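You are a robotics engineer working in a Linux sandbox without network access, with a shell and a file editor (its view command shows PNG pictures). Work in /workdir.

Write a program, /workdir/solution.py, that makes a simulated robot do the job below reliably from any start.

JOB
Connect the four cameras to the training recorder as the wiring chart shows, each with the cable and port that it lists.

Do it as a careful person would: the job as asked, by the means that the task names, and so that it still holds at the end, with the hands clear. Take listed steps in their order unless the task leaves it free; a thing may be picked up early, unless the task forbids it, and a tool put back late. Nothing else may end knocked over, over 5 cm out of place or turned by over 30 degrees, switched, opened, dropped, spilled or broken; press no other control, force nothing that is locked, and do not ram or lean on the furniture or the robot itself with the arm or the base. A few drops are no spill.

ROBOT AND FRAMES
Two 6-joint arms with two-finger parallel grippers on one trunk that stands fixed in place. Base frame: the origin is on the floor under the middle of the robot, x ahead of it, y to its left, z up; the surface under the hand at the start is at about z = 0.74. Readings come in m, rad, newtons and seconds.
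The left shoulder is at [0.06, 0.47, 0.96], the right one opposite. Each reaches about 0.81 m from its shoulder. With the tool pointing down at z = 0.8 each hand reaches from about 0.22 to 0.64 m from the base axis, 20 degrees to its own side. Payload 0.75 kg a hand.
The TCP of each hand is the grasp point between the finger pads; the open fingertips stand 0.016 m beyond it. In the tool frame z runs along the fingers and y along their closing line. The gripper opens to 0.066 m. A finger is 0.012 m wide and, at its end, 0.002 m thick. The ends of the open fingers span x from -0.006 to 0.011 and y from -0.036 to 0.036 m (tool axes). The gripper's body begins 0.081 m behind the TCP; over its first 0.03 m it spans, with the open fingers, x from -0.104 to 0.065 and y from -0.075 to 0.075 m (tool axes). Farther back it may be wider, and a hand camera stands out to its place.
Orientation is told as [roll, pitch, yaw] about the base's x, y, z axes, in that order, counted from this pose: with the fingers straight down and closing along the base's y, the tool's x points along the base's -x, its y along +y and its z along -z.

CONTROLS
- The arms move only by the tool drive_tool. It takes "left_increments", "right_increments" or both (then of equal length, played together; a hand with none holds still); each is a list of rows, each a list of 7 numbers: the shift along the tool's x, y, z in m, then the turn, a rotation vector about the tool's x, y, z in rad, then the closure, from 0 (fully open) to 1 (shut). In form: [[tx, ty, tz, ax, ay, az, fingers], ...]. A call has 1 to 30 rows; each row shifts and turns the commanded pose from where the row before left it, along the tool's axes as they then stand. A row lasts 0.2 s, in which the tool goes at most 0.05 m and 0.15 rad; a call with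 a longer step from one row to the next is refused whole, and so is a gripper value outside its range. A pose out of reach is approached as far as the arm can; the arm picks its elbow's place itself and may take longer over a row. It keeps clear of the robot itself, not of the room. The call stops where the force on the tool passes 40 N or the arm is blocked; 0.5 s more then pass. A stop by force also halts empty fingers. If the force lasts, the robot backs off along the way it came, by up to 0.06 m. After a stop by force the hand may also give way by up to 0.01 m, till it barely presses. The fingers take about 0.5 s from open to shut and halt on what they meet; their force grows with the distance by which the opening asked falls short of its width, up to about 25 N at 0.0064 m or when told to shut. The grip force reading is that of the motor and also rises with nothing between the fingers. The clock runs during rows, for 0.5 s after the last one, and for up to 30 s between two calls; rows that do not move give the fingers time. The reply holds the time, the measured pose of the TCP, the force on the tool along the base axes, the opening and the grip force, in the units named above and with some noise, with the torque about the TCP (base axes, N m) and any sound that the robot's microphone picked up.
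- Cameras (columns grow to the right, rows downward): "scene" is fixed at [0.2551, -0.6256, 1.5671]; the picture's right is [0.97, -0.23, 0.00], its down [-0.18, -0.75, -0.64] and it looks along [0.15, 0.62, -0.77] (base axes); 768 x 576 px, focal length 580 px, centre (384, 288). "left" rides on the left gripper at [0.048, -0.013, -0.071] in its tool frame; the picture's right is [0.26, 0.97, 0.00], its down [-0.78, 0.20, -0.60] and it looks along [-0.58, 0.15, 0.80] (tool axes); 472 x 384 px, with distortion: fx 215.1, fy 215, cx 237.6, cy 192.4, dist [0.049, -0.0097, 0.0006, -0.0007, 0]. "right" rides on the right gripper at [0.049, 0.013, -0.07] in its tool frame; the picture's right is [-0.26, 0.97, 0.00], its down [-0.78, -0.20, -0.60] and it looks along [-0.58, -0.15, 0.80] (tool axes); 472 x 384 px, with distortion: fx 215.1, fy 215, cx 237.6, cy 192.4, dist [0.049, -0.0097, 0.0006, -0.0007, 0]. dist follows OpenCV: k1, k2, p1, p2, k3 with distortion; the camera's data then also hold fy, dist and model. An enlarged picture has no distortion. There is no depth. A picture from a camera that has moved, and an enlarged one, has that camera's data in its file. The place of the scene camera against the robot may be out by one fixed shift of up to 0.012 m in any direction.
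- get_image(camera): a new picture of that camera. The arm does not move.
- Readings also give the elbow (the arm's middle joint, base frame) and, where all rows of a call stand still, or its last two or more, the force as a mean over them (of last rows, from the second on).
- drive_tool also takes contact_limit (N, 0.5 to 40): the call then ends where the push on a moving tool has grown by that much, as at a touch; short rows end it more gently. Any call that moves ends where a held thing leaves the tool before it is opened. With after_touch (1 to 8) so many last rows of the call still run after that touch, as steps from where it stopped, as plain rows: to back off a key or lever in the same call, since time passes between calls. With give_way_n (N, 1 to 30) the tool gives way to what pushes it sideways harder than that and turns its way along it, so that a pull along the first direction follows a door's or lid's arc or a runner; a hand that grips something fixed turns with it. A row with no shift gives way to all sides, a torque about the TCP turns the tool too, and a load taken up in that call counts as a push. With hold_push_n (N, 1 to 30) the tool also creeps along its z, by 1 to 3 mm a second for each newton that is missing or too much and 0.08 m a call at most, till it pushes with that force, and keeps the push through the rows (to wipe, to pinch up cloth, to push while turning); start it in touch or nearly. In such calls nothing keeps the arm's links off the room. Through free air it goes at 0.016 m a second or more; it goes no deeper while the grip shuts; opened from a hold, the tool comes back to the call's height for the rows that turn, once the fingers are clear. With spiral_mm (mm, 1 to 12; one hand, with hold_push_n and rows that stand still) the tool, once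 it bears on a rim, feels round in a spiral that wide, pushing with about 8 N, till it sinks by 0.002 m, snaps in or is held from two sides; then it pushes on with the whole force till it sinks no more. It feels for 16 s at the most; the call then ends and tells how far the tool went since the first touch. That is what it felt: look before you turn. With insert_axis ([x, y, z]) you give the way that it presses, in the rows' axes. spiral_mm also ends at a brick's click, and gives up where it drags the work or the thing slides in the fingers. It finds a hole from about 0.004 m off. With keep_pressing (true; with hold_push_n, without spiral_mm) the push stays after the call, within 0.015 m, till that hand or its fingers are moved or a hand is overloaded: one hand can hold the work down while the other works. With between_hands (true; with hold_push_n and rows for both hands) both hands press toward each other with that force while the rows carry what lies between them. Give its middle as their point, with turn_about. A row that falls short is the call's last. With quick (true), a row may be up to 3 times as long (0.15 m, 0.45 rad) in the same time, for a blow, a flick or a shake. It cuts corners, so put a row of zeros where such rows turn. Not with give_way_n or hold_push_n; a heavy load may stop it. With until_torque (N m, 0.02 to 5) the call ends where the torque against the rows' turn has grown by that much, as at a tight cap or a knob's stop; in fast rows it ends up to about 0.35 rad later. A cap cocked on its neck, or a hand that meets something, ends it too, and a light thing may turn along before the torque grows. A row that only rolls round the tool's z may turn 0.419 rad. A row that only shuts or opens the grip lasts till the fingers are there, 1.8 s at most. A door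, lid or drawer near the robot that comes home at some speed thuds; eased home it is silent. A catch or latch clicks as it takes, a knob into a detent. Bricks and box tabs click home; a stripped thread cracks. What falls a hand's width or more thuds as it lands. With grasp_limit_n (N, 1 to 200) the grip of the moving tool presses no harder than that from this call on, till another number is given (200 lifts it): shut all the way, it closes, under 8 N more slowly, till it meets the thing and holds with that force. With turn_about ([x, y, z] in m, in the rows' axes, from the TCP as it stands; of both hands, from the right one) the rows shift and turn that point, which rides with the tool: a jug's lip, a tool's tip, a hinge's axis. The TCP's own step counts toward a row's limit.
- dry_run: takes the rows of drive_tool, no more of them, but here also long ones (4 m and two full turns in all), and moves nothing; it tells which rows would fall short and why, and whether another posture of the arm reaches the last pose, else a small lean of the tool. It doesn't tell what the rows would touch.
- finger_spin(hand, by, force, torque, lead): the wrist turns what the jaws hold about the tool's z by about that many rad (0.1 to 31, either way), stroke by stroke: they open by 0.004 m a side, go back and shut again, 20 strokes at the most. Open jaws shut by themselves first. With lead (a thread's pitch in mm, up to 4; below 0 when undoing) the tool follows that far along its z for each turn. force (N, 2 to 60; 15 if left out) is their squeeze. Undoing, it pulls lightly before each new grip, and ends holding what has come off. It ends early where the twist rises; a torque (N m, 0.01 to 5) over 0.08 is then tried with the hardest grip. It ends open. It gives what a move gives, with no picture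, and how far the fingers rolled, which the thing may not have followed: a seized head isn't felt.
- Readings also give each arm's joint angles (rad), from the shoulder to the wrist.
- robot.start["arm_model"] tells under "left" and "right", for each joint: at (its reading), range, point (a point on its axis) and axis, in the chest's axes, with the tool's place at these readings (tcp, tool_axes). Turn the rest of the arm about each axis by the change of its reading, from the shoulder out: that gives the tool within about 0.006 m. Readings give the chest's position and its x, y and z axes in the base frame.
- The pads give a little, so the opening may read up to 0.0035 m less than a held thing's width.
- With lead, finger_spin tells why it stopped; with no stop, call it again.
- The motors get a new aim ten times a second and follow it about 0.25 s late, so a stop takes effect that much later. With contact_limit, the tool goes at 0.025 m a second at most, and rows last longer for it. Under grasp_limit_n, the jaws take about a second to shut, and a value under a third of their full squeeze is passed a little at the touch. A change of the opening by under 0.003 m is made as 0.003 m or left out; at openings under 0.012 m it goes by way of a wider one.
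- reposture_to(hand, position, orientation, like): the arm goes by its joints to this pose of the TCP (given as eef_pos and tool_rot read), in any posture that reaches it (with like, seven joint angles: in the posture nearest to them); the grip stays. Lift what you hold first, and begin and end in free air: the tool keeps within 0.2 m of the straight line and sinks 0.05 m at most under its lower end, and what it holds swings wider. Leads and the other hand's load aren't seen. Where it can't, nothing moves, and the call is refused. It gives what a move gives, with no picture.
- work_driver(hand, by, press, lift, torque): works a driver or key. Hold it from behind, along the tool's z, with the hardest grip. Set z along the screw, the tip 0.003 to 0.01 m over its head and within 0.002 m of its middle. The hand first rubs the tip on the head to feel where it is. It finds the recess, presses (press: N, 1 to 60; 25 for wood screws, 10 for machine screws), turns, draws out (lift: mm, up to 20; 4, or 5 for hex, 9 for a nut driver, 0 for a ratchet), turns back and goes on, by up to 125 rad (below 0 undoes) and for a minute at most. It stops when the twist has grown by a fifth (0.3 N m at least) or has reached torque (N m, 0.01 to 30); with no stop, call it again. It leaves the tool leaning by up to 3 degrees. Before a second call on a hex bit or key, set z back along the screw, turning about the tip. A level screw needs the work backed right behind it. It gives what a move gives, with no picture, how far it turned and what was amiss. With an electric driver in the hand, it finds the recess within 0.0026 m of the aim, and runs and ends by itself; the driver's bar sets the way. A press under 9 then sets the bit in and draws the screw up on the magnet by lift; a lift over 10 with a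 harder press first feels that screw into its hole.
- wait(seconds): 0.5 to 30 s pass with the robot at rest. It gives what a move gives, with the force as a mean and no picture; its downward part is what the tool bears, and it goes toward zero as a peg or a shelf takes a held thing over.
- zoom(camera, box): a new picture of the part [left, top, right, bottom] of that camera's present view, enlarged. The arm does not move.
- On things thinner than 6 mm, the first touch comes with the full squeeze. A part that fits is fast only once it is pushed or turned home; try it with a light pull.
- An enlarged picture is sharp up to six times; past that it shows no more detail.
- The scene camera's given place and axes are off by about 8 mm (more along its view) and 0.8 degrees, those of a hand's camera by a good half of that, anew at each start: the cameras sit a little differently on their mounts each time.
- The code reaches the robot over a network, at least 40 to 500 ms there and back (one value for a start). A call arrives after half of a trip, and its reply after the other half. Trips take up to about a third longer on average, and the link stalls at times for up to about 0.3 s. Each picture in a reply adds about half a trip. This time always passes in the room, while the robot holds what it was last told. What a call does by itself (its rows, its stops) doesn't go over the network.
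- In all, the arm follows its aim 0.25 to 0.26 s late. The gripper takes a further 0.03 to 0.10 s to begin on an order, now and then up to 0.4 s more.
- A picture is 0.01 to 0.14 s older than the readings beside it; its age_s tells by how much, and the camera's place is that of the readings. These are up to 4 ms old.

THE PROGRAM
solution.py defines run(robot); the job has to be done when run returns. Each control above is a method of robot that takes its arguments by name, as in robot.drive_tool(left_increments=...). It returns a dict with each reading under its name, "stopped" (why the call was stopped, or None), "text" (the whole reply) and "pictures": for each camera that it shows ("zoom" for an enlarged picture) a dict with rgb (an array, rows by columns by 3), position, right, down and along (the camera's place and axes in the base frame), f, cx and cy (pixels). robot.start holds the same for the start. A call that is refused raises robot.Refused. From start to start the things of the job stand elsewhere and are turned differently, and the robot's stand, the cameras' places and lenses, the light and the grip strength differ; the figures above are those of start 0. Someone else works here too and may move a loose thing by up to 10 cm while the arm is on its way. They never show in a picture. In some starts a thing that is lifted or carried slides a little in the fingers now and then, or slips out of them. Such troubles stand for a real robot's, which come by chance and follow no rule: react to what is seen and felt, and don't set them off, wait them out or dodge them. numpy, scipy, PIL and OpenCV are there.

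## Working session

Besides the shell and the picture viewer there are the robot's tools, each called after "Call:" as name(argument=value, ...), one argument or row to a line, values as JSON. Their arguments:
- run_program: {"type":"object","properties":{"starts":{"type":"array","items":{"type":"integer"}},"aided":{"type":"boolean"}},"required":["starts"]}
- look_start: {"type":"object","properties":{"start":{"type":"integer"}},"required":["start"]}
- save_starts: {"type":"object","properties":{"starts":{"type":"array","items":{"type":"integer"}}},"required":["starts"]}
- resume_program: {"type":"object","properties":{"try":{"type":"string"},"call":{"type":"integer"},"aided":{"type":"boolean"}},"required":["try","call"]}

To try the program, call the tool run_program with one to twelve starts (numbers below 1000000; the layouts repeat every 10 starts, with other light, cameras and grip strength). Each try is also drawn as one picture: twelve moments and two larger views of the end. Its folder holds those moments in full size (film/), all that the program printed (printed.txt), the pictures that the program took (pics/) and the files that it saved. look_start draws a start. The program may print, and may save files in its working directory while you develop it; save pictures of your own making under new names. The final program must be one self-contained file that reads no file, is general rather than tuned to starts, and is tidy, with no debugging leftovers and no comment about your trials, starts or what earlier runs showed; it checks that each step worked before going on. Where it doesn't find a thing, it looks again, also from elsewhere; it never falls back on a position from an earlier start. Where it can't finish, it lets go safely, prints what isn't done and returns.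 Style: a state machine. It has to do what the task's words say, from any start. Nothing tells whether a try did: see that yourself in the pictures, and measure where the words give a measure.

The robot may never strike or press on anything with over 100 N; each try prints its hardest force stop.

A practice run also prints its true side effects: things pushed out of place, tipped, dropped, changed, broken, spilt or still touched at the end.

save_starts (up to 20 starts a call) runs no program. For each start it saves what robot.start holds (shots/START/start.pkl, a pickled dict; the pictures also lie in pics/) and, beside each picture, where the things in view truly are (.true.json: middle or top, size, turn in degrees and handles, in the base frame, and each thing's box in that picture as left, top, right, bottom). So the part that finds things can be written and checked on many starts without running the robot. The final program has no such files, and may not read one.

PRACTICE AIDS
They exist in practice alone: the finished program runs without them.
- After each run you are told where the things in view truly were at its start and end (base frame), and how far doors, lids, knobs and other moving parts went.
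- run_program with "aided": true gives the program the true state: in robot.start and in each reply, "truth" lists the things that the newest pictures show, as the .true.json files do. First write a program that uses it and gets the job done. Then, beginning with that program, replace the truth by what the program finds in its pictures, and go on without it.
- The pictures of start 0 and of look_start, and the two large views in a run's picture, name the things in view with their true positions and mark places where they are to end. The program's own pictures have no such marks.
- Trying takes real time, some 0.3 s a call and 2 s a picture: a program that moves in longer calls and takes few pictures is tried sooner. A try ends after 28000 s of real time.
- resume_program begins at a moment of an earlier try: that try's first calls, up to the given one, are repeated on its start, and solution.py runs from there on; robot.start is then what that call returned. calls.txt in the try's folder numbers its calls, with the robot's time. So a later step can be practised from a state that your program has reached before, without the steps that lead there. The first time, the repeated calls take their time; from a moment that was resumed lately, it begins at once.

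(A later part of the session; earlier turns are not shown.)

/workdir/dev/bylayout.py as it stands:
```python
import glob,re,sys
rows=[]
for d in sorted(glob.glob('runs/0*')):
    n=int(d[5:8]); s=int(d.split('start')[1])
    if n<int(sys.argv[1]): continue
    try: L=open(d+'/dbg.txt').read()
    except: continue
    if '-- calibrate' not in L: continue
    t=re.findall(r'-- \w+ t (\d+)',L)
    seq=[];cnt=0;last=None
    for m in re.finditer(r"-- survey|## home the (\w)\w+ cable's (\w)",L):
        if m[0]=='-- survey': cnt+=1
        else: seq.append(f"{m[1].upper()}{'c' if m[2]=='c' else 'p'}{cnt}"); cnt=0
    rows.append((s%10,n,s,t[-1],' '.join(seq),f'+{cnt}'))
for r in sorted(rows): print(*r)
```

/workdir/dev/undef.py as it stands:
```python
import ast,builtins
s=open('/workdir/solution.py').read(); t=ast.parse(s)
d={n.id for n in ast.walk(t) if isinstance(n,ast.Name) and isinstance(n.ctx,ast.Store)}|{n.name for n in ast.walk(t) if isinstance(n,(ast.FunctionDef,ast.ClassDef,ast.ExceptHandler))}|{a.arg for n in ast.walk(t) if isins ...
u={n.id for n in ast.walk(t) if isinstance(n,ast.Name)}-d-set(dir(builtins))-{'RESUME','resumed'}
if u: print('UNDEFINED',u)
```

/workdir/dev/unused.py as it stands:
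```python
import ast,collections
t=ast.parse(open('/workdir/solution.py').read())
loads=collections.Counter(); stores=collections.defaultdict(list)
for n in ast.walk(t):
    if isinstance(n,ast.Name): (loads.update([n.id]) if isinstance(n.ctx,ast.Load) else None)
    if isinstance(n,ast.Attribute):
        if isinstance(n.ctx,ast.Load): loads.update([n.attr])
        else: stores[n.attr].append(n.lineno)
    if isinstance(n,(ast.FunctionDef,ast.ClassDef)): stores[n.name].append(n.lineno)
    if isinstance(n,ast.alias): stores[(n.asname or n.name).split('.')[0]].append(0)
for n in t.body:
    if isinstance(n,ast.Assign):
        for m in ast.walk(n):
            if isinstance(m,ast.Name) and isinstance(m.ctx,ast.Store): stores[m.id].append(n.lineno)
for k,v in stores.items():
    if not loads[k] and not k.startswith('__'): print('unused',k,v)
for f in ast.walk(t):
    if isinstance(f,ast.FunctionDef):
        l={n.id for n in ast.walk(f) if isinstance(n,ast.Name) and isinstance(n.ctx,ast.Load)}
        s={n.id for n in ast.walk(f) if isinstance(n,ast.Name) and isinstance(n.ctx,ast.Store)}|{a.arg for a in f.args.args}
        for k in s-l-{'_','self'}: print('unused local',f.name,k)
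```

Call:
run_program(
  starts=[300,301,302,303,304,305,306,307,308,309,319,311],
)

```text
start 300: the program ran to its end; ended at 709 s after 480 calls; force stops 0; side effects: none; picture: runs/066_start300/film.png
truly, at the start (base frame, m): red network cable middle [0.344, 0.314, 0.743]; red plug middle [0.255, 0.158, 0.745], turned 163.0 degrees; red plug middle [0.299, 0.13, 0.745], turned 163.0 degrees; green network cable middle [0.372, -0.231, 0.743]; green plug middle [0.349, -0.048, 0.745], turned -2.0 degrees; green plug middle [0.397, -0.049, 0.745], turned -2.0 degrees; orange network cable middle [0.412, 0.3, 0.745]; orange plug middle [0.391, 0.109, 0.745], turned 179.0 degrees; orange plug middle [0.431, 0.128, 0.745], turned 174.0 degrees; purple network cable middle [0.288, -0.235, 0.743]; purple plug middle [0.254, -0.055, 0.745], turned 4.0 degrees; purple plug middle [0.302, -0.051, 0.745], turned 4.0 degrees
truly, at the end (base frame, m): red network cable middle [0.303, 0.137, 0.754]; red plug middle [0.456, -0.057, 0.772], turned -91.0 degrees; red plug middle [0.457, 0.33, 0.772], turned -89.0 degrees; green network cable middle [0.279, 0.113, 0.751]; green plug middle [0.457, 0.195, 0.772], turned -90.0 degrees; green plug middle [0.457, 0.014, 0.772], turned -90.0 degrees; orange network cable middle [0.279, -0.182, 0.753]; orange plug middle [0.457, -0.275, 0.772], turned -90.0 degrees; orange plug middle [0.457, -0.094, 0.772], turned -90.0 degrees; purple network cable middle [0.303, -0.217, 0.754]; purple plug middle [0.457, -0.022, 0.772], turned -90.0 degrees; purple plug middle [0.457, -0.41, 0.772], turned -91.0 degrees

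start 301: the program ran to its end; ended at 1153 s after 626 calls; force stops 4, the hardest at 40 N; side effects: none; picture: runs/066_start301/film.png
truly, at the start (base frame, m): red network cable middle [0.252, 0.33, 0.743]; red plug middle [0.213, 0.15, 0.745], turned 175.0 degrees; red plug middle [0.26, 0.146, 0.745], turned 175.0 degrees; green network cable middle [0.324, -0.177, 0.744]; green plug middle [0.292, 0.003, 0.745], turned 5.0 degrees; green plug middle [0.34, 0.008, 0.745], turned 2.0 degrees; orange network cable middle [0.307, 0.268, 0.743]; orange plug middle [0.305, 0.084, 0.745], turned -146.0 degrees; orange plug middle [0.345, 0.11, 0.745], turned -146.0 degrees; purple network cable middle [0.266, -0.307, 0.744]; purple plug middle [0.208, -0.122, 0.745], turned 12.0 degrees; purple plug middle [0.242, -0.141, 0.745], turned 23.0 degrees
truly, at the end (base frame, m): red network cable middle [0.304, 0.187, 0.753]; red plug middle [0.457, -0.008, 0.772], turned -91.0 degrees; red plug middle [0.457, 0.38, 0.772], turned -89.0 degrees; green network cable middle [0.327, 0.114, 0.753]; green plug middle [0.457, 0.064, 0.772], turned -91.0 degrees; green plug middle [0.457, 0.245, 0.772], turned -89.0 degrees; orange network cable middle [0.286, -0.098, 0.752]; orange plug middle [0.457, -0.224, 0.772], turned -92.0 degrees; orange plug middle [0.457, -0.044, 0.772], turned -90.0 degrees; purple network cable middle [0.303, -0.167, 0.754]; purple plug middle [0.457, 0.028, 0.772], turned -90.0 degrees; purple plug middle [0.457, -0.36, 0.772], turned -90.0 degrees; teal t-shirt middle [0.321, -0.736, 0.786], its own corners (two of the hem, then the upper outer ends) [[0.364, -0.638, 0.742], [0.345, -0.67, 0.741], [0.281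, -0.64, 0.771], [0.296, -0.64, 0.744]], the middle of its top edge [0.3, -0.795, 0.819], 12% lying open

start 302: the program ran to its end; ended at 885 s after 531 calls; force stops 0; side effects: none; picture: runs/066_start302/film.png
truly, at the start (base frame, m): red network cable middle [0.287, 0.318, 0.743]; red plug middle [0.202, 0.155, 0.745], turned 160.0 degrees; red plug middle [0.247, 0.139, 0.745], turned 160.0 degrees; green network cable middle [0.392, -0.261, 0.745]; green plug middle [0.335, -0.089, 0.745], turned 15.0 degrees; green plug middle [0.381, -0.077, 0.745], turned 15.0 degrees; orange network cable middle [0.422, 0.315, 0.745]; orange plug middle [0.409, 0.171, 0.753], turned 142.0 degrees; orange plug middle [0.411, 0.126, 0.746], turned 153.0 degrees; purple network cable middle [0.323, -0.303, 0.743]; purple plug middle [0.206, -0.161, 0.745], turned 32.0 degrees; purple plug middle [0.246, -0.135, 0.745], turned 32.0 degrees
truly, at the end (base frame, m): red network cable middle [0.304, 0.187, 0.753]; red plug middle [0.457, -0.008, 0.772], turned -90.0 degrees; red plug middle [0.457, 0.38, 0.772], turned -90.0 degrees; green network cable middle [0.278, 0.156, 0.753]; green plug middle [0.457, 0.245, 0.772], turned -90.0 degrees; green plug middle [0.457, 0.064, 0.772], turned -90.0 degrees; orange network cable middle [0.303, -0.155, 0.754]; orange plug middle [0.456, -0.224, 0.772], turned -92.0 degrees; orange plug middle [0.457, -0.044, 0.772], turned -89.0 degrees; purple network cable middle [0.304, -0.167, 0.752]; purple plug middle [0.457, -0.36, 0.772], turned -90.0 degrees

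start 303: the program ran to its end; ended at 3031 s after 1847 calls; force stops 0; side effects: none; picture: runs/066_start303/film.png
truly, at the start (base frame, m): red network cable middle [0.259, 0.229, 0.744]; red plug middle [0.221, 0.048, 0.745], turned 176.0 degrees; red plug middle [0.269, 0.046, 0.745], turned 177.0 degrees; green network cable middle [0.324, -0.207, 0.744]; green plug middle [0.359, -0.03, 0.745], turned -15.0 degrees; green plug middle [0.395, -0.035, 0.745], turned -19.0 degrees; orange network cable middle [0.335, 0.279, 0.744]; orange plug middle [0.394, 0.105, 0.745], turned -156.0 degrees; orange plug middle [0.437, 0.125, 0.745], turned -153.0 degrees; purple network cable middle [0.236, -0.256, 0.744]; purple plug middle [0.196, -0.071, 0.745], turned 8.0 degrees; purple plug middle [0.241, -0.078, 0.745], turned 7.0 degrees
truly, at the end (base frame, m): red network cable middle [0.305, 0.186, 0.751]; red plug middle [0.457, -0.008, 0.772], turned -90.0 degrees; red plug middle [0.457, 0.38, 0.772], turned -89.0 degrees; green network cable middle [0.279, 0.151, 0.753]; green plug middle [0.457, 0.245, 0.772], turned -89.0 degrees; green plug middle [0.457, 0.064, 0.772], turned -90.0 degrees; orange network cable middle [0.355, -0.146, 0.764]; orange plug middle [0.457, -0.224, 0.772], turned -92.0 degrees; orange plug middle [0.457, -0.044, 0.772], turned -88.0 degrees; purple network cable middle [0.404, -0.139, 0.771]; purple plug middle [0.457, 0.029, 0.772], turned -91.0 degrees; purple plug middle [0.456, -0.359, 0.772], turned -92.0 degrees

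start 304: the program ran to its end; ended at 936 s after 614 calls; force stops 1, the hardest at 40 N; side effects: none; picture: runs/066_start304/film.png
truly, at the start (base frame, m): red network cable middle [0.333, 0.235, 0.743]; red plug middle [0.247, 0.072, 0.745], turned 160.0 degrees; red plug middle [0.292, 0.055, 0.745], turned 160.0 degrees; green network cable middle [0.375, -0.237, 0.744]; green plug middle [0.406, -0.057, 0.745], turned -16.0 degrees; green plug middle [0.454, -0.069, 0.745], turned -18.0 degrees; orange network cable middle [0.483, 0.288, 0.805]; orange plug middle [0.391, 0.163, 0.746], turned 162.0 degrees; orange plug middle [0.436, 0.148, 0.746], turned 161.0 degrees; purple network cable middle [0.281, -0.269, 0.744]; purple plug middle [0.239, -0.085, 0.745], turned 7.0 degrees; purple plug middle [0.283, -0.091, 0.745], turned 5.0 degrees
truly, at the end (base frame, m): red network cable middle [0.304, 0.236, 0.756]; red plug middle [0.457, 0.042, 0.772], turned -91.0 degrees; red plug middle [0.457, 0.43, 0.772], turned -89.0 degrees; green network cable middle [0.305, 0.161, 0.753]; green plug middle [0.457, 0.295, 0.772], turned -88.0 degrees; green plug middle [0.457, 0.114, 0.772], turned -90.0 degrees; orange network cable middle [0.33, 0.011, 0.755]; orange plug middle [0.457, -0.174, 0.772], turned -92.0 degrees; orange plug middle [0.457, 0.006, 0.772], turned -91.0 degrees; purple network cable middle [0.303, -0.116, 0.755]; purple plug middle [0.457, 0.078, 0.772], turned -90.0 degrees; purple plug middle [0.457, -0.31, 0.772], turned -90.0 degrees; teal t-shirt middle [0.321, -0.686, 0.786], its own corners (two of the hem, then the upper outer ends) [[0.364, -0.588, 0.742], [0.346, -0.62, 0.741], [0.281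, -0.589, 0.771], [0.296, -0.59, 0.744]], the middle of its top edge [0.3, -0.745, 0.819], 12% lying open

start 305: the program crashed; ended at 26 s after 14 calls; force stops 0; side effects: none; picture: runs/066_start305/film.png
truly, at the start (base frame, m): red network cable middle [0.364, 0.34, 0.743]; red plug middle [0.297, 0.169, 0.745], turned 166.0 degrees; red plug middle [0.344, 0.157, 0.745], turned 166.0 degrees; green network cable middle [0.455, -0.222, 0.743]; green plug middle [0.439, -0.039, 0.745], turned -3.0 degrees; green plug middle [0.487, -0.041, 0.745], turned -3.0 degrees; orange network cable middle [0.447, 0.273, 0.743]; orange plug middle [0.401, 0.094, 0.745], turned 173.0 degrees; orange plug middle [0.448, 0.088, 0.745], turned 173.0 degrees; purple network cable middle [0.325, -0.27, 0.743]; purple plug middle [0.35, -0.088, 0.745], turned -16.0 degrees; purple plug middle [0.397, -0.101, 0.745], turned -16.0 degrees
truly, at the end (base frame, m): red network cable middle [0.364, 0.34, 0.743]; red plug middle [0.297, 0.169, 0.745], turned 166.0 degrees; red plug middle [0.344, 0.157, 0.745], turned 166.0 degrees; green network cable middle [0.455, -0.222, 0.743]; green plug middle [0.439, -0.039, 0.745], turned -3.0 degrees; green plug middle [0.487, -0.041, 0.745], turned -3.0 degrees; orange network cable middle [0.447, 0.273, 0.743]; orange plug middle [0.401, 0.094, 0.745], turned 173.0 degrees; orange plug middle [0.448, 0.088, 0.745], turned 173.0 degrees; purple network cable middle [0.325, -0.27, 0.743]; purple plug middle [0.35, -0.088, 0.745], turned -16.0 degrees; purple plug middle [0.397, -0.101, 0.745], turned -16.0 degrees
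Traceback (most recent call last):
  File "solution.py", line 2342, in run
    else: _run(r)
          ~~~~^^^
  File "solution.py", line 2261, in run
    Job(robot).run()
    ~~~~~~~~~~~~~~^^
  File "solution.py", line 1517, in run
    state = state()
  File "solution.py", line 1734, in read_chart
    seen, slants = chart_rows(hand.look(np.array([0.7, y, z - 0.04]), 1.5))
                   ~~~~~~~~~~^^^^^^^^^^^^^^^^^^^^^^^^^^^^^^^^^^^^^^^^^^^^^^
  File "solution.py", line 824, in chart_rows
    if length < 80 or not 3.5 < length / height < 10 or cv2.contourArea(outline) < 0.65 * length * height:
                                ~~~~~~~^~~~~~~~
ZeroDivisionError: float division by zero

start 306: the program ran to its end; ended at 867 s after 500 calls; force stops 3, the hardest at 40 N; side effects: none; picture: runs/066_start306/film.png
truly, at the start (base frame, m): red network cable middle [0.382, 0.337, 0.743]; red plug middle [0.28, 0.184, 0.745], turned 154.0 degrees; red plug middle [0.323, 0.163, 0.745], turned 154.0 degrees; green network cable middle [0.448, -0.232, 0.743]; green plug middle [0.385, -0.072, 0.745], turned 33.0 degrees; green plug middle [0.425, -0.046, 0.745], turned 33.0 degrees; orange network cable middle [0.317, 0.252, 0.746]; orange plug middle [0.392, 0.085, 0.745], turned -147.0 degrees; orange plug middle [0.432, 0.111, 0.745], turned -147.0 degrees; purple network cable middle [0.271, -0.175, 0.743]; purple plug middle [0.306, 0.006, 0.745], turned -18.0 degrees; purple plug middle [0.351, -0.009, 0.745], turned -18.0 degrees
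truly, at the end (base frame, m): red network cable middle [0.355, 0.188, 0.752]; red plug middle [0.507, -0.008, 0.772], turned -91.0 degrees; red plug middle [0.507, 0.38, 0.772], turned -90.0 degrees; green network cable middle [0.331, 0.158, 0.754]; green plug middle [0.507, 0.245, 0.772], turned -89.0 degrees; green plug middle [0.507, 0.064, 0.772], turned -90.0 degrees; orange network cable middle [0.329, -0.12, 0.756]; orange plug middle [0.507, -0.225, 0.772], turned -90.0 degrees; orange plug middle [0.507, -0.044, 0.772], turned -90.0 degrees; purple network cable middle [0.353, -0.167, 0.753]; purple plug middle [0.507, 0.028, 0.772], turned -89.0 degrees; purple plug middle [0.507, -0.36, 0.772], turned -91.0 degrees

start 307: the program ran to its end; ended at 998 s after 529 calls; force stops 3, the hardest at 40 N; side effects: none; picture: runs/066_start307/film.png
truly, at the start (base frame, m): red network cable middle [0.272, 0.256, 0.743]; red plug middle [0.222, 0.079, 0.745], turned 172.0 degrees; red plug middle [0.27, 0.072, 0.745], turned 172.0 degrees; green network cable middle [0.429, -0.196, 0.743]; green plug middle [0.393, -0.043, 0.745], turned 38.0 degrees; green plug middle [0.431, -0.013, 0.745], turned 38.0 degrees; orange network cable middle [0.412, 0.297, 0.744]; orange plug middle [0.38, 0.119, 0.745], turned 175.0 degrees; orange plug middle [0.428, 0.115, 0.745], turned 175.0 degrees; purple network cable middle [0.259, -0.359, 0.743]; purple plug middle [0.232, -0.177, 0.745], turned 1.0 degrees; purple plug middle [0.28, -0.176, 0.745], turned 1.0 degrees
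truly, at the end (base frame, m): red network cable middle [0.304, 0.181, 0.752]; red plug middle [0.457, 0.38, 0.772], turned -89.0 degrees; green network cable middle [0.407, 0.134, 0.752]; green plug middle [0.457, 0.245, 0.772], turned -92.0 degrees; green plug middle [0.457, 0.063, 0.772], turned -88.0 degrees; orange network cable middle [0.31, -0.07, 0.753]; orange plug middle [0.457, -0.225, 0.772], turned -92.0 degrees; orange plug middle [0.457, -0.044, 0.772], turned -90.0 degrees; purple network cable middle [0.303, -0.166, 0.754]; purple plug middle [0.457, -0.36, 0.772], turned -91.0 degrees; teal t-shirt middle [0.321, -0.736, 0.786], its own corners (two of the hem, then the upper outer ends) [[0.364, -0.638, 0.742], [0.345, -0.67, 0.741], [0.281, -0.64, 0.771], [0.296, -0.64, 0.744]], the middle of its top edge [0.3, -0.795, 0.819], 12% lying open

start 308: the program ran to its end; ended at 964 s after 566 calls; force stops 3, the hardest at 40 N; side effects: none; picture: runs/066_start308/film.png
truly, at the start (base frame, m): red network cable middle [0.294, 0.218, 0.743]; red plug middle [0.194, 0.064, 0.745], turned 155.0 degrees; red plug middle [0.237, 0.043, 0.745], turned 155.0 degrees; green network cable middle [0.336, -0.179, 0.743]; green plug middle [0.314, 0.004, 0.745], turned -1.0 degrees; green plug middle [0.362, 0.003, 0.745], turned -1.0 degrees; orange network cable middle [0.419, 0.376, 0.744]; orange plug middle [0.373, 0.203, 0.745], turned 164.0 degrees; orange plug middle [0.419, 0.189, 0.745], turned 164.0 degrees; purple network cable middle [0.249, -0.245, 0.743]; purple plug middle [0.253, -0.061, 0.745], turned -9.0 degrees; purple plug middle [0.3, -0.068, 0.745], turned -9.0 degrees
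truly, at the end (base frame, m): red network cable middle [0.304, 0.186, 0.752]; red plug middle [0.457, -0.008, 0.772], turned -90.0 degrees; red plug middle [0.457, 0.38, 0.772], turned -89.0 degrees; green network cable middle [0.28, 0.138, 0.754]; green plug middle [0.457, 0.245, 0.772], turned -89.0 degrees; green plug middle [0.457, 0.064, 0.772], turned -90.0 degrees; orange network cable middle [0.277, -0.137, 0.754]; orange plug middle [0.457, -0.225, 0.772], turned -91.0 degrees; orange plug middle [0.457, -0.044, 0.772], turned -91.0 degrees; purple network cable middle [0.303, -0.168, 0.753]; purple plug middle [0.457, 0.028, 0.772], turned -90.0 degrees; purple plug middle [0.457, -0.36, 0.772], turned -91.0 degrees

start 309: the program ran to its end; ended at 930 s after 645 calls; force stops 0; side effects: none; picture: runs/066_start309/film.png
truly, at the start (base frame, m): red network cable middle [0.222, 0.334, 0.744]; red plug middle [0.184, 0.15, 0.745], turned 177.0 degrees; red plug middle [0.227, 0.155, 0.745], turned 173.0 degrees; green network cable middle [0.388, -0.323, 0.743]; green plug middle [0.375, -0.149, 0.745], turned 12.0 degrees; green plug middle [0.422, -0.139, 0.745], turned 12.0 degrees; orange network cable middle [0.32, 0.281, 0.744]; orange plug middle [0.38, 0.107, 0.745], turned -156.0 degrees; orange plug middle [0.422, 0.128, 0.745], turned -152.0 degrees; purple network cable middle [0.282, -0.201, 0.743]; purple plug middle [0.291, -0.017, 0.745], turned -10.0 degrees; purple plug middle [0.338, -0.026, 0.745], turned -10.0 degrees
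truly, at the end (base frame, m): red network cable middle [0.304, 0.186, 0.753]; red plug middle [0.457, -0.008, 0.772], turned -90.0 degrees; red plug middle [0.457, 0.38, 0.772], turned -90.0 degrees; green network cable middle [0.301, 0.09, 0.753]; green plug middle [0.457, 0.245, 0.772], turned -89.0 degrees; green plug middle [0.456, 0.063, 0.772], turned -88.0 degrees; orange network cable middle [0.282, -0.107, 0.753]; orange plug middle [0.457, -0.225, 0.772], turned -90.0 degrees; orange plug middle [0.457, -0.044, 0.772], turned -90.0 degrees; purple network cable middle [0.304, -0.166, 0.753]; purple plug middle [0.457, 0.028, 0.772], turned -90.0 degrees; purple plug middle [0.457, -0.36, 0.772], turned -90.0 degrees; teal t-shirt middle [0.321, -0.736, 0.786], its own corners (two of the hem, then the upper outer ends) [[0.364, -0.638, 0.742], [0.345, -0.67, 0.741], [0.281, -0.64, 0.771], [0.296, -0.64, 0.744]], the middle of its top edge [0.3, -0.795, 0.819], 12% lying open

start 319: the program ran to its end; ended at 1019 s after 614 calls; force stops 0; side effects: none; picture: runs/066_start319/film.png
truly, at the start (base frame, m): red network cable middle [0.222, 0.334, 0.744]; red plug middle [0.184, 0.15, 0.745], turned 177.0 degrees; red plug middle [0.227, 0.155, 0.745], turned 173.0 degrees; green network cable middle [0.388, -0.323, 0.743]; green plug middle [0.375, -0.149, 0.745], turned 12.0 degrees; green plug middle [0.422, -0.139, 0.745], turned 12.0 degrees; orange network cable middle [0.32, 0.281, 0.744]; orange plug middle [0.38, 0.107, 0.745], turned -156.0 degrees; orange plug middle [0.422, 0.128, 0.745], turned -152.0 degrees; purple network cable middle [0.282, -0.201, 0.743]; purple plug middle [0.291, -0.017, 0.745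], turned -10.0 degrees; purple plug middle [0.338, -0.026, 0.745], turned -10.0 degrees
truly, at the end (base frame, m): red network cable middle [0.304, 0.186, 0.752]; red plug middle [0.457, 0.38, 0.772], turned -89.0 degrees; green network cable middle [0.307, 0.1, 0.759]; orange network cable middle [0.279, -0.127, 0.753]; orange plug middle [0.457, -0.225, 0.772], turned -90.0 degrees; orange plug middle [0.457, -0.044, 0.772], turned -89.0 degrees; purple network cable middle [0.304, -0.167, 0.751]; purple plug middle [0.457, -0.36, 0.772], turned -91.0 degrees

start 311: the program ran to its end; ended at 1252 s after 670 calls; force stops 0; side effects: none; picture: runs/066_start311/film.png
truly, at the start (base frame, m): red network cable middle [0.252, 0.33, 0.743]; red plug middle [0.213, 0.15, 0.745], turned 175.0 degrees; red plug middle [0.26, 0.146, 0.745], turned 175.0 degrees; green network cable middle [0.324, -0.177, 0.744]; green plug middle [0.292, 0.003, 0.745], turned 5.0 degrees; green plug middle [0.34, 0.008, 0.745], turned 2.0 degrees; orange network cable middle [0.307, 0.268, 0.743]; orange plug middle [0.305, 0.084, 0.745], turned -146.0 degrees; orange plug middle [0.345, 0.11, 0.745], turned -146.0 degrees; purple network cable middle [0.266, -0.307, 0.744]; purple plug middle [0.208, -0.122, 0.745], turned 12.0 degrees; purple plug middle [0.242, -0.141, 0.745], turned 23.0 degrees
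truly, at the end (base frame, m): red network cable middle [0.304, 0.187, 0.753]; red plug middle [0.457, -0.008, 0.772], turned -90.0 degrees; red plug middle [0.457, 0.38, 0.772], turned -89.0 degrees; green network cable middle [0.281, 0.135, 0.752]; green plug middle [0.457, 0.245, 0.772], turned -89.0 degrees; green plug middle [0.457, 0.064, 0.772], turned -90.0 degrees; orange network cable middle [0.315, -0.056, 0.753]; orange plug middle [0.457, -0.225, 0.772], turned -91.0 degrees; orange plug middle [0.457, -0.044, 0.772], turned -89.0 degrees; purple network cable middle [0.303, -0.167, 0.753]; purple plug middle [0.457, 0.028, 0.772], turned -90.0 degrees; purple plug middle [0.457, -0.36, 0.772], turned -91.0 degrees; teal t-shirt middle [0.321, -0.736, 0.786], its own corners (two of the hem, then the upper outer ends) [[0.364, -0.638, 0.742], [0.345, -0.67, 0.741], [0.281, -0.64, 0.771], [0.296, -0.64, 0.744]], the middle of its top edge [0.3, -0.795, 0.819], 12% lying open
```

```bash
cd /workdir; grep -n "length / height" src/*.py; grep -n "mishaps" src/*.py; wc -l src/*.py; cat dev/final.sh; ls runs | tail -15
```

```text
src/40_models.py:339:        if length < 80 or not 3.5 < length / height < 10 or cv2.contourArea(outline) < 0.65 * length * height:
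src/60_job.py:27:        self.mishaps = (robot.Refused, ValueError, IndexError, cv2.error)
src/60_job.py:35:            except self.mishaps as error:
    97 src/10_geometry.py
   242 src/20_arm.py
   146 src/30_vision.py
   350 src/40_models.py
   237 src/50_hand.py
   411 src/55_plan.py
   778 src/60_job.py
  2261 total
#!/bin/bash
# the tidy build: all source files without the lines tagged #D
cd /workdir; cat src/[1-6]*.py | grep -v '#D$' > solution.py
python3 -m py_compile solution.py; python3 dev/undef.py; python3 dev/unused.py; wc -l solution.py
065_start264
065_start269
065_start279
066_start300
066_start301
066_start302
066_start303
066_start304
066_start305
066_start306
066_start307
066_start308
066_start309
066_start311
066_start319
```

```bash
cd /workdir; python3 dev/bylayout.py 66 2>&1 | tail -40
```

```text
0 66 300 705 Pc1 Oc2 Rc1 Gc2 Op1 Gp1 Rp2 Pp1 +1
1 66 301 1148 Pc5 Rc1 Oc2 Gc3 Op2 Gp1 Rp1 Pp3 +1
1 66 311 1247 Pc5 Rc1 Oc2 Gc2 Op1 Gp2 Rp1 Pp5 +1
2 66 302 880 Rc1 Gc3 Pc1 Oc3 Op1 Gp1 Pp1 Rp1 +1
3 66 303 3026 Rc6 Gc2 Pc1 Oc2 Op5 Gp2 Rp2 Pp39 +1
4 66 304 932 Rc4 Gc3 Pc1 Oc2 Gp1 Op3 Rp1 Pp2 +1
5 66 305 15  +0
6 66 306 862 Pc1 Oc2 Rc1 Gc2 Gp1 Op2 Rp1 Pp2 +1
7 66 307 993 Pc1 Rc1 Oc2 Gc2 Gp1 Rp1 Pp1 Op2 +1
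8 66 308 960 Pc1 Rc1 Gc1 Oc2 Gp3 Op2 Rp2 Pp2 +1
9 66 309 927 Rc4 Pc2 Oc3 Gc2 Gp2 Op2 Pp2 Rp1 +1
9 66 319 1015 Rc4 Pc2 Oc2 Gc2 Op1 Gp2 Pp2 Rp1 +1
```

```bash
cd /workdir; cat src/60_job.py | sed -n 1,400p
```

```text
# ---------------------------------------------------------------- the job

CABLE_COUNT = 4
MOST_PICKS, MOST_TUCKS = 110, 8
MOST_GAP = 3 * MM
CARRY_Z = TABLE_Z + 0.085
LIGHT_PINCH = 3
LOOKOUTS = ((0.49, 0.3), (0.49, 0.04), (0.49, -0.3), (0.49, -0.1), (0.52, 0.2), (0.53, 0.37),
            (0.52, -0.2), (0.53, -0.37), (0.55, 0.01))
WAGGING = (0.02, 0.045, 0, -0.045, -0.02, 0.02, 0.045, 0, -0.045, 0)


class Job:
    """The state machine: each state is a method that returns the next one, or None at the end."""

    def __init__(self, robot):
        readings = dict(robot.start)
        self.hands = [Hand(robot, side, readings) for side in ('left', 'right')]
        self.hand = self.hands[0]
        self.cables, self.sockets, self.sights, self.views, self.hooks = [], [], [], [], []
        self.lookouts = list(LOOKOUTS)
        self.pick = self.seen = self.held = self.target = None
        self.picks_left, self.tucks_left, self.tries_left = MOST_PICKS, MOST_TUCKS, 0
        self.face_depth, self.leaning = 0.0, None
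        self.mishaps = (robot.Refused, ValueError, IndexError, cv2.error)

    def run(self):
        state = self.calibrate
        while state:
            checkpoint(self, state)  #D
            try:
                state = state()
            except self.mishaps as error:
                say('MISHAP', __import__('traceback').format_exc())  #D
                print(f'The step "{state.__name__}" failed: {error}')
                state = None if state == self.finish else self.finish if state == self.recover else self.recover

    # ------------------------------------------------------------ helpers

    def park(self, hand):
        return hand.go(tool_pose([0.27, 0.4 * hand.sign, 1.08]))

    def use(self, hand):
        if hand is not self.hand:
            self.park(self.hand)
        self.hand = hand
        return hand

    def plan(self, sightings):
        return [pick for sighting in sightings for pick in plan_picks(sighting, self.hands, self.views)]

    def begin(self, picks):
        """The state that begins the best of the picks."""
        self.pick, self.tries_left = min(picks, key=lambda pick: pick.cost), 3
        return self.rake if self.pick.grip is RAKE else self.tug if self.pick.tail else self.approach

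    @property
    def devices(self):
        return [box for socket in self.sockets if socket.pose for box in socket.boxes]

    @property
    def bench_middle(self):
        """The middle of the free bench before the devices."""
        return np.array([np.mean([socket.pose.t[0] for socket in self.sockets if socket.pose]) - 0.17, 0, TABLE_Z])

    def note_sockets(self, view, seen, shift, angle):
        """Add what a picture shows of the sockets, to within so much (m, rad), to what is known."""
        for socket, pose in seen.items():
            socket.pose = socket.pose or pose
            self.sights.append(Sight(self.hand, view, socket, pose, shift, angle))
        if seen:
            reconcile(self.hands, self.sights)
        self.note_obstacles()

    def note_obstacles(self):
        for hand in self.hands:
            hand.obstacles = [STAND] + self.devices

    @property
    def tip(self):
        """The held plug's tip in the socket's frame: depth, aside and up, in mm."""
        return (self.target.inverse @ self.hand.pose @ self.held)(NOSE_TIP) / MM

    @property
    def depth(self):
        """How far the tip is past the face as that was felt, in mm."""
        return self.tip[0] - self.face_depth

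    @property
    def snapped(self):
        """Whether the plug has been heard to go home."""
        return 'snap' in self.hand.heard or 'click' in self.hand.heard

    def aimed(self, depth, aside, up):
        """The tool's pose that puts the tip there."""
        return at_socket(self.target, self.held, depth * MM, aside * MM, up * MM)

    def push(self, poses, inward, upward=0.0):
        """Follow the poses with the tip pushing (N); False if the arm was stopped."""
        return self.hand.follow(poses, self.target.R @ [inward, 0, upward], self.held(NOSE_TIP), 0) is not None

    def shove(self, way, limit, done):
        """Wag the plug inward (way 1) or outward (-1) until done(), with more force, up to limit(), where it stalls."""
        force = 5
        for _ in range(20):
            if done() or force > limit():
                break
            depth, aside, up = self.tip
            self.push([self.aimed(depth + way * 0.45 * (k + 1), aside, up) @ Pose(R=turn(Z * wag * 0.6))
                       for k, wag in enumerate(WAGGING[:5] + (0,))], way * force)
            dbg('shove', way * force, np.round(self.tip, 1), np.round(self.target.step_to(self.hand.pose @ self.held)[3:] / DEG, 1), self.hand.readings[self.hand.side + '_ft_force'])  #D
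            force += 1 if way * (self.tip[0] - depth) > 1.6 else 4
        self.hand.relax()
        return done()

    def well_held(self):
        """Whether the fingers hold the boot squarely by its sides, so that it can be plugged in."""
        offset = self.pick.grip.held.step_to(self.held)
        return (abs(self.hand.width - BOOT_WIDTH + MM) < 1.3 * MM and abs(offset[3]) < 5 * DEG and offset[2] > -4 * MM
                and self.pick.grip.tilt == self.pick.final.tilt
                and insertion_cost(self.hand, self.pick.socket, self.held) < np.inf)

    def fit_held(self, view, least_share, wide=False):
        """Measure how the plug sits between the fingers; True if it shows there."""
        model = plug_model(self.pick.cable, view.near_finger)
        starts = [np.zeros(6)]
        if wide:
            starts += [np.r_[x * MM, 0, z * MM, 0, pitch, 0]
                       for x, z, pitch in lattice([-5, 0, 5], [0, -4], [-0.25, 0, 0.25, 0.5])]
            starts += [np.r_[0, 0, 0, roll, 0, 0] for roll in (-0.75, -0.4, 0.4, 0.75, 1.57)]
            starts += [self.held.step_to(self.pick.grip.tool.inverse)]
        fit = max((fit_edges(view, model, view.tool @ self.held.nudged(start), [3 * MM] * 3 + [0.08, 0.15, 0.08],
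                             (14, 10, 7, 5, 3, 2, 2)) for start in starts), key=lambda fit: fit.count)
        dbg('held', fit.count, round(fit.share, 2), fmt(self.pick.grip.held.inverse @ view.tool.inverse @ fit.pose), 'w', self.hand.width)  #D
        shot(view, 'held', fit.pose)  #D
        if fit.share < 0.7 and not wide:
            return self.fit_held(view, least_share, True)
        if fit.share < least_share or fit.count < 40:
            return False
        self.held = view.tool.inverse @ fit.pose
        return True

    def measure_loose(self, rough, zoom, shift, span):
        """Measure the picked cable's plug near a rough pose, and note its roll. Gives the picture, the pose that
        the plug would have if it lay flat at its height, and its pitch; None if it does not show."""
        cable = self.pick.cable
        view = self.hand.look(rough(BOOT_MIDDLE), zoom)
        fit = fit_plug(view, cable, rough, shift, span, self.seen)
        dbg('lying' if zoom < 3 else 'high', fit.count, round(fit.share, 2), fmt(fit.pose))  #D
        shot(view, 'lying' if zoom < 3 else 'high', fit.pose)  #D
        if fit.share < 0.4:
            return None
        self.seen, cable.roll = fit.pose, roll_of(fit.pose)
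        flat = level(fit.pose(BOOT_MIDDLE) - Z * rise_for(cable.roll), fit.pose.heading) @ Pose(-BOOT_MIDDLE)
        return view, flat, np.clip(-fit.pose.R[2, 0], -0.3, 0.3)

    def fit_lying(self, shift, span):
        """Measure the plug just below the fingers anew; the picture, or None if it does not show."""
        pick, measured = self.pick, self.measure_loose(self.pick.plug, 2.8, shift, span)
        if measured is None:
            return None
        view, flat, pitch = measured
        pick.sighting.pose = flat
        pick.plug = flat @ pitched(pitch) if can_take(self.hand, flat @ pitched(pitch), pick.grip, 0) else flat
        return view

    def look_down(self, hand, point):
        """A picture of the bench around a point, from high above it; None if the hand does not get there."""
        lean = np.arctan2(max(0.08 - point[1] * hand.sign, -0.02), 0.4)
        self.use(hand).open_to(FULL_OPENING, 0)
        if not hand.go(hand.vantage(point - Y * hand.sign * 0.05, 0.42, 10 * DEG, 0, lean + 7 * DEG)):
            return None
        return hand.look(point + X * 0.03, 2.0)

    def pinch_cable(self, cable, spot, grip):
        """Come down on a stretch of cable in steps, finding it anew, and pinch it.
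        Gives its pose and the tool's, or None if the fingers do not hold it."""
        hand = self.hand
        spot, over, down = (spot @ Pose(BOOT_MIDDLE), *(Pose(-BOOT_MIDDLE) @ grip.placed(opening) for opening in (0.02, 4 * MM)))
        for height, reach in ((0.05, 0.015), (0.018, 0.007)):
            hand.open_to(0.02 if height < 0.03 else FULL_OPENING, 0)
            if not hand.go((spot @ over).shifted(Z * height)):
                return None
            view = hand.look(spot.t, 2.4)
            spot = find_cable(view, cable, spot, reach)
            shot(view, 'tug', *[spot @ Pose(-BOOT_MIDDLE)] if spot else [])  #D
            if spot is None:
                return None
        tool = spot @ over
        hand.place(tool.shifted(Z * 0.011), 1.5 * MM, 2)
        hand.place(tool.shifted(-Z * 2 * MM), 2 * MM, 2)
        if hand.width > 0.024 or hand.pose.distance(tool)[0] > 8 * MM:
            dbg('tug blocked', hand.width, np.round(hand.pose.step_to(tool) * 1e3, 1))  #D
            return None
        if grip.roll:
            tool = spot @ down
            hand.follow([tool.shifted(-Z * 2 * MM)], -Z * 3, rest=0)
        hand.pinch()
        dbg('tug width', hand.width, hand.readings[hand.side + '_grip_force'], np.round(hand.pose.step_to(tool) * 1e3, 1))  #D
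        return (spot, tool) if 1.5 * MM < hand.width < 9 * MM else None

    def open_gently(self):
        """Open the fingers in small steps, so that they push no other cable aside, and raise them."""
        width = self.hand.width
        if self.hand.closure > 1 - 0.022 / FULL_OPENING:
            self.hand.open_to(max(0.018, width + 4 * MM))
            self.hand.open_to(max(0.024, width + 8 * MM))
        self.hand.glide(self.hand.pose.shifted(Z * 0.02))

    def leave(self):
        """Let go and take the fingers out from among the cables."""
        self.open_gently()
        self.hand.glide(backed(self.hand.pose, 0.03), 0.02)

    def set_down(self, places, takers):
        """Bring the plug down at the best of the places, if possible rolled back toward lying flat, and where it suits
        one of the takers, each a hand with a grip. Gives the place, and whether it got there."""
        hand = self.hand
        roll = 0 if self.pick.tail else self.pick.grip.held.step_to(self.held)[3]
        best = np.clip(roll, -35 * DEG, 35 * DEG) * (abs(roll) < 60 * DEG)
        ways = sorted(((cost + 3 * abs(mended - best) + 9 * (not wanted), place, mended, wanted) for cost, place in places
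                       for mended in {best, 0} for wanted in (takers, [])), key=lambda way: way[0])
        place, mended = next(((place, mended) for _, place, mended, wanted in ways
                              if can_leave(hand, self.held @ rolled(mended - roll), place, wanted)), (self.pick.plug, 0))
        say('lay down', 'back' if place is self.pick.plug else '', fmt(place), 'mend', round(mended / DEG))  #D
        tool = (place @ (self.held @ rolled(mended - roll)).inverse).shifted(Z * (MM + 8 * MM * abs(mended)))
        return place, hand.go(tool.shifted(Z * 0.02), CARRY_Z - 0.02) and hand.glide(tool, 6 * MM)

    # ------------------------------------------------------------ getting to know the place

    def calibrate(self):
        self.park(self.hands[1])
        for hand in self.hands:
            self.use(hand).open_to(FULL_OPENING)
            for x, y, z in ((0.33, 0.12, 0.93), (0.3, 0.25, 0.88), (0.33, 0.04, 0.88), (0.3, 0.4, 0.9)):
                if hand.go(tool_pose([x, y * hand.sign, z], 0, -12 * DEG)) and hand.calibrate():
                    break
            dbg('calibrated', hand.side, fmt(hand.offset), hand.white)  #D
        return self.read_chart

    def read_chart(self):
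        """Both hands look at the chart; its level bars also tell how each is twisted."""
        rows = []
        for hand in self.hands[::-1]:
            self.use(hand)
            for y, z in ((0, 0.995), (0, 0.95), (0, 1.05), (0.1, 1.0), (-0.1, 1.0), (0, 0.9), (0, 1.12)):
                if not hand.go(hand.vantage(np.array([0.7, y, z]), 0.48, 88 * DEG)):
                    continue
                seen, slants = chart_rows(hand.look(np.array([0.7, y, z - 0.04]), 1.5))
                rows += [row for row in seen if all(abs(wrap(row[1] - known[1])) > 10 * DEG for known in rows)]
                dbg('chart', hand.side, np.array([row[1] for row in seen]) / DEG, np.array(slants) / DEG)  #D
                if len(slants) > 1:
                    tool, J = hand.chain.forward(hand.joints)
                    hand.bias[5] -= np.median(slants) * (J[3:, 5] @ tool.R[:, 2])
                    if len(rows) >= CABLE_COUNT:
                        break
        self.cables = [Cable(row, [other[1] for other in rows]) for row in rows]
        self.sockets = [socket for cable in self.cables for socket in cable.sockets]
        return self.find_devices if len(rows) > 1 else self.finish

    def find_devices(self):
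        """Look along the bench until every socket has shown."""
        while self.lookouts and not all(socket.pose for socket in self.sockets):
            point = np.array([*self.lookouts.pop(0), SOCKET_Z + 0.01])
            hand = self.use(self.hands[int(point[1] < 0)])
            if not hand.go(hand.vantage(point, 0.34, 57 * DEG)):
                continue
            for aside in (Y * 0.08, -Y * 0.08):
                view = hand.look(point + aside, 2.4)
                faces = [Pose(point + aside + X * depth) for depth in (-0.05, 0, 0.05)]
                seen = identify_sockets(view, self.sockets, faces, (0.16, 0.05))
                dbg('far', point[1], [socket.name for socket in seen])  #D
                self.note_sockets(view, seen, 12 * MM, 4 * DEG)
        return self.measure_sockets

    def measure_sockets(self):
        """Each hand looks closely, from two sides, at the cameras' sockets and the recorder's ports on its side."""
        wanted = [socket for socket in self.sockets if socket.pose and not socket.measured]
        for hand in self.hands[::-1]:
            looked = set()
            for socket in sorted(wanted, key=lambda s: -s.pose.t[1] * hand.sign):
                for wish in (20, -20) if socket.pose.t[1] * hand.sign > -0.1 else ():
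                    for pose in islice(hand.close_vantages(socket.pose.t, wish * hand.sign), 0, 9, 3):
                        if (socket, wish) in looked or not self.use(hand).go(pose):
                            continue
                        view = hand.look(socket.pose(Z * (-0.008 if socket.framed else 0.012)), 2.3)
                        seen = identify_sockets(view, self.sockets, [socket.pose], (0.06, 0.035))
                        dbg('near', hand.side, [(s.name, fmt(p)) for s, p in seen.items()])  #D
                        self.note_sockets(view, seen, 0.7 * MM, 0.6 * DEG)
                        for other in seen:
                            other.measured = True
                            looked.add((other, wish))
        dbg('sockets', [(s.name, fmt(s.pose)) for s in self.sockets if s.pose])  #D
        for socket in self.sockets:
            socket.pose = socket.pose if socket.measured else None
        self.sights = [sight for sight in self.sights if sight.socket.measured]
        if self.lookouts and not all(socket.measured for socket in self.sockets):
            return self.find_devices
        return self.sort_out if any(socket.measured for socket in self.sockets) else self.finish

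    def sort_out(self):
        """See how the cables lie, and set their turns. The near ones come first, as the others might sweep them over
        the bench's front edge; but one that lies under another waits for it, or its plug would be carried round that.
        One that lies among the devices is drawn out early, before there are plugs for it to catch on."""
        self.note_obstacles()
        views = list(filter(None, (self.look_down(hand, self.bench_middle + Y * 0.34 * hand.sign) for hand in self.hands[::-1])))
        for k, view in enumerate(views): shot(view, f'sort{k}')  #D
        over, lanes = crossings(views, self.cables), {cable: lane_of(views, cable, self.bench_middle) for cable in self.cables}
        middle = np.median(list(lanes.values()))
        for (upper, lower), point in over.items():
            other = over.get((lower, upper))
            if other is not None and abs(point[1]) < abs(other[1]):
                self.hooks.append(Hook(upper, lower, (point + other) / 2))
            elif lanes[upper] > lanes[lower]:
                lanes[upper], lanes[lower] = middle, middle + MM
        for place, cable in enumerate(sorted(self.cables, key=lanes.get)):
            cable.turn, cable.astray = place, among_devices(views, cable, self.bench_middle)
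        say('order', [cable.name for cable in sorted(self.cables, key=lanes.get)], [[c.name for c in h.cables] for h in self.hooks])  #D
        return self.survey

    def unhook(self):
        """Move the plugs of two cables that are hooked into each other, one at a time, until they are apart."""
        hook, self.views, sightings = self.hooks[0], [], []
        hook.moves_left -= 1
        for y in (0.11 * self.hand.sign, -0.11 * self.hand.sign):
            view = self.look_down(self.hand, self.bench_middle + Y * y)
            if view:
                self.views.append(view)
                sightings += [plug for cable in hook.cables for plug in loose_plugs(self.views, cable, self.devices)]
                dbg('survey', self.hand.side, y, [(s.cable.name, round(s.doubt, 1), *np.round(s.pose.t[:2], 3), round(s.pose.heading / DEG)) for s in sightings])  #D
        ends = hook.ends(sightings)
        move = ends and hook.moves_left > 0 and hook.next_move(*ends, self.bench_middle[0] + 0.11)
        if move:
            move[0].cable.goal = move[1]
            dbg('goal', move[0].cable.name, fmt(move[1]))  #D
        picks = self.plan(move[:1]) if move else []
        if picks:
            return self.begin(picks)
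        for cable in self.hooks.pop(0).cables:
            cable.goal, cable.laid, cable.tried = None, [], []
            cable.open_sockets[0].begun = False
        return self.survey

    # ------------------------------------------------------------ fetching a plug

    def survey(self):
        """Look over the bench and choose the next plug. The cameras come first, so that no loose end is dragged
        under the recorder's leads."""
        cables = [cable for cable in self.cables if cable.open_sockets]
        if self.hand.readings['time_s'] > globals().get('TIME_CAP', 1400): return self.finish  #D
        if not cables or self.picks_left <= 0:
            return self.check_stand
        if self.hooks:
            return self.unhook
        self.picks_left -= 1
        self.note_obstacles()
        due = [cable.open_sockets[0] for cable in cables]
        due = [socket for socket in due if socket.begun] or [socket for socket in due if not socket.framed] or due
        self.views, picks, own = [], [], self.hand.sign
        for x, y in ((0, 0.11), (0, -0.11), (-0.1, 0), (0.08, 0), (0, 0.34), (-0.1, 0.25), (0, 0.55),
                     (0, -0.34), (-0.1, -0.25), (0, -0.55)):
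            point = self.bench_middle + [x, y * own, 0]
            view = self.look_down(self.hands[int(point[1] < 0)] if abs(y) > 0.2 else self.hand, point)
            if view is None:
                continue
            self.views.append(view)
            sightings = [plug for cable in cables for plug in loose_plugs(self.views, cable, self.devices)]
            dbg('survey', self.hand.side, x, y * own, [(s.cable.name, round(s.doubt, 1), *np.round(s.pose.t[:2], 3), round(s.pose.heading / DEG)) for s in sightings])  #D
            shot(self.views[-1], 'survey', *[s.pose for s in sightings])  #D
            picks += self.plan(sightings)
            if len(self.views) > 1 and any(pick.socket in due and pick.doubt < 4 for pick in picks):
                break
        else:
            picks += self.plan([end for socket in due for end in hidden_ends(self.views, socket.cable)])
            dbg('hidden', sorted({(p.cable.name, *np.round(p.origin[:2], 2)) for p in picks}))  #D
        if not picks:
            self.picks_left -= 10
            return self.inspect
        return self.begin(picks)

    def approach(self):
        """Hover over the plug, and find it in the closer view; a curl of cable can look like one from afar."""
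        pick, hand = self.pick, self.use(self.pick.hand)
        say('pick', pick.socket.name, hand.side, pick.grip.name, f'direct{pick.final.tilt}' if pick.final else f'relay{pick.tail}', np.round(pick.plug.t[:2], 3), round(pick.plug.heading / DEG), round(pick.cost, 1))  #D
        hand.open_to(FULL_OPENING, 0)
        if not hand.go(pick.hover):
            return self.let_go
        view = hand.look(pick.plug(BOOT_MIDDLE), 1.7)
        self.views.append(view)
        sightings = sorted(loose_plugs(self.views, pick.cable, self.devices, pick.plug),
                           key=lambda sighting: np.linalg.norm(sighting.pose.t - pick.plug.t))[:1]
        shot(view, 'hover', *[s.pose for s in sightings])  #D
        dbg('hover', [round(s.doubt, 1) for s in sightings])  #D
        measured = sightings and self.measure_loose(sightings[0].pose, 4, 5 * MM, 4)
        if not measured:
            pick.cable.mirages.append(pick.origin)
            return self.let_go
        pick.sighting = sightings[0]
```

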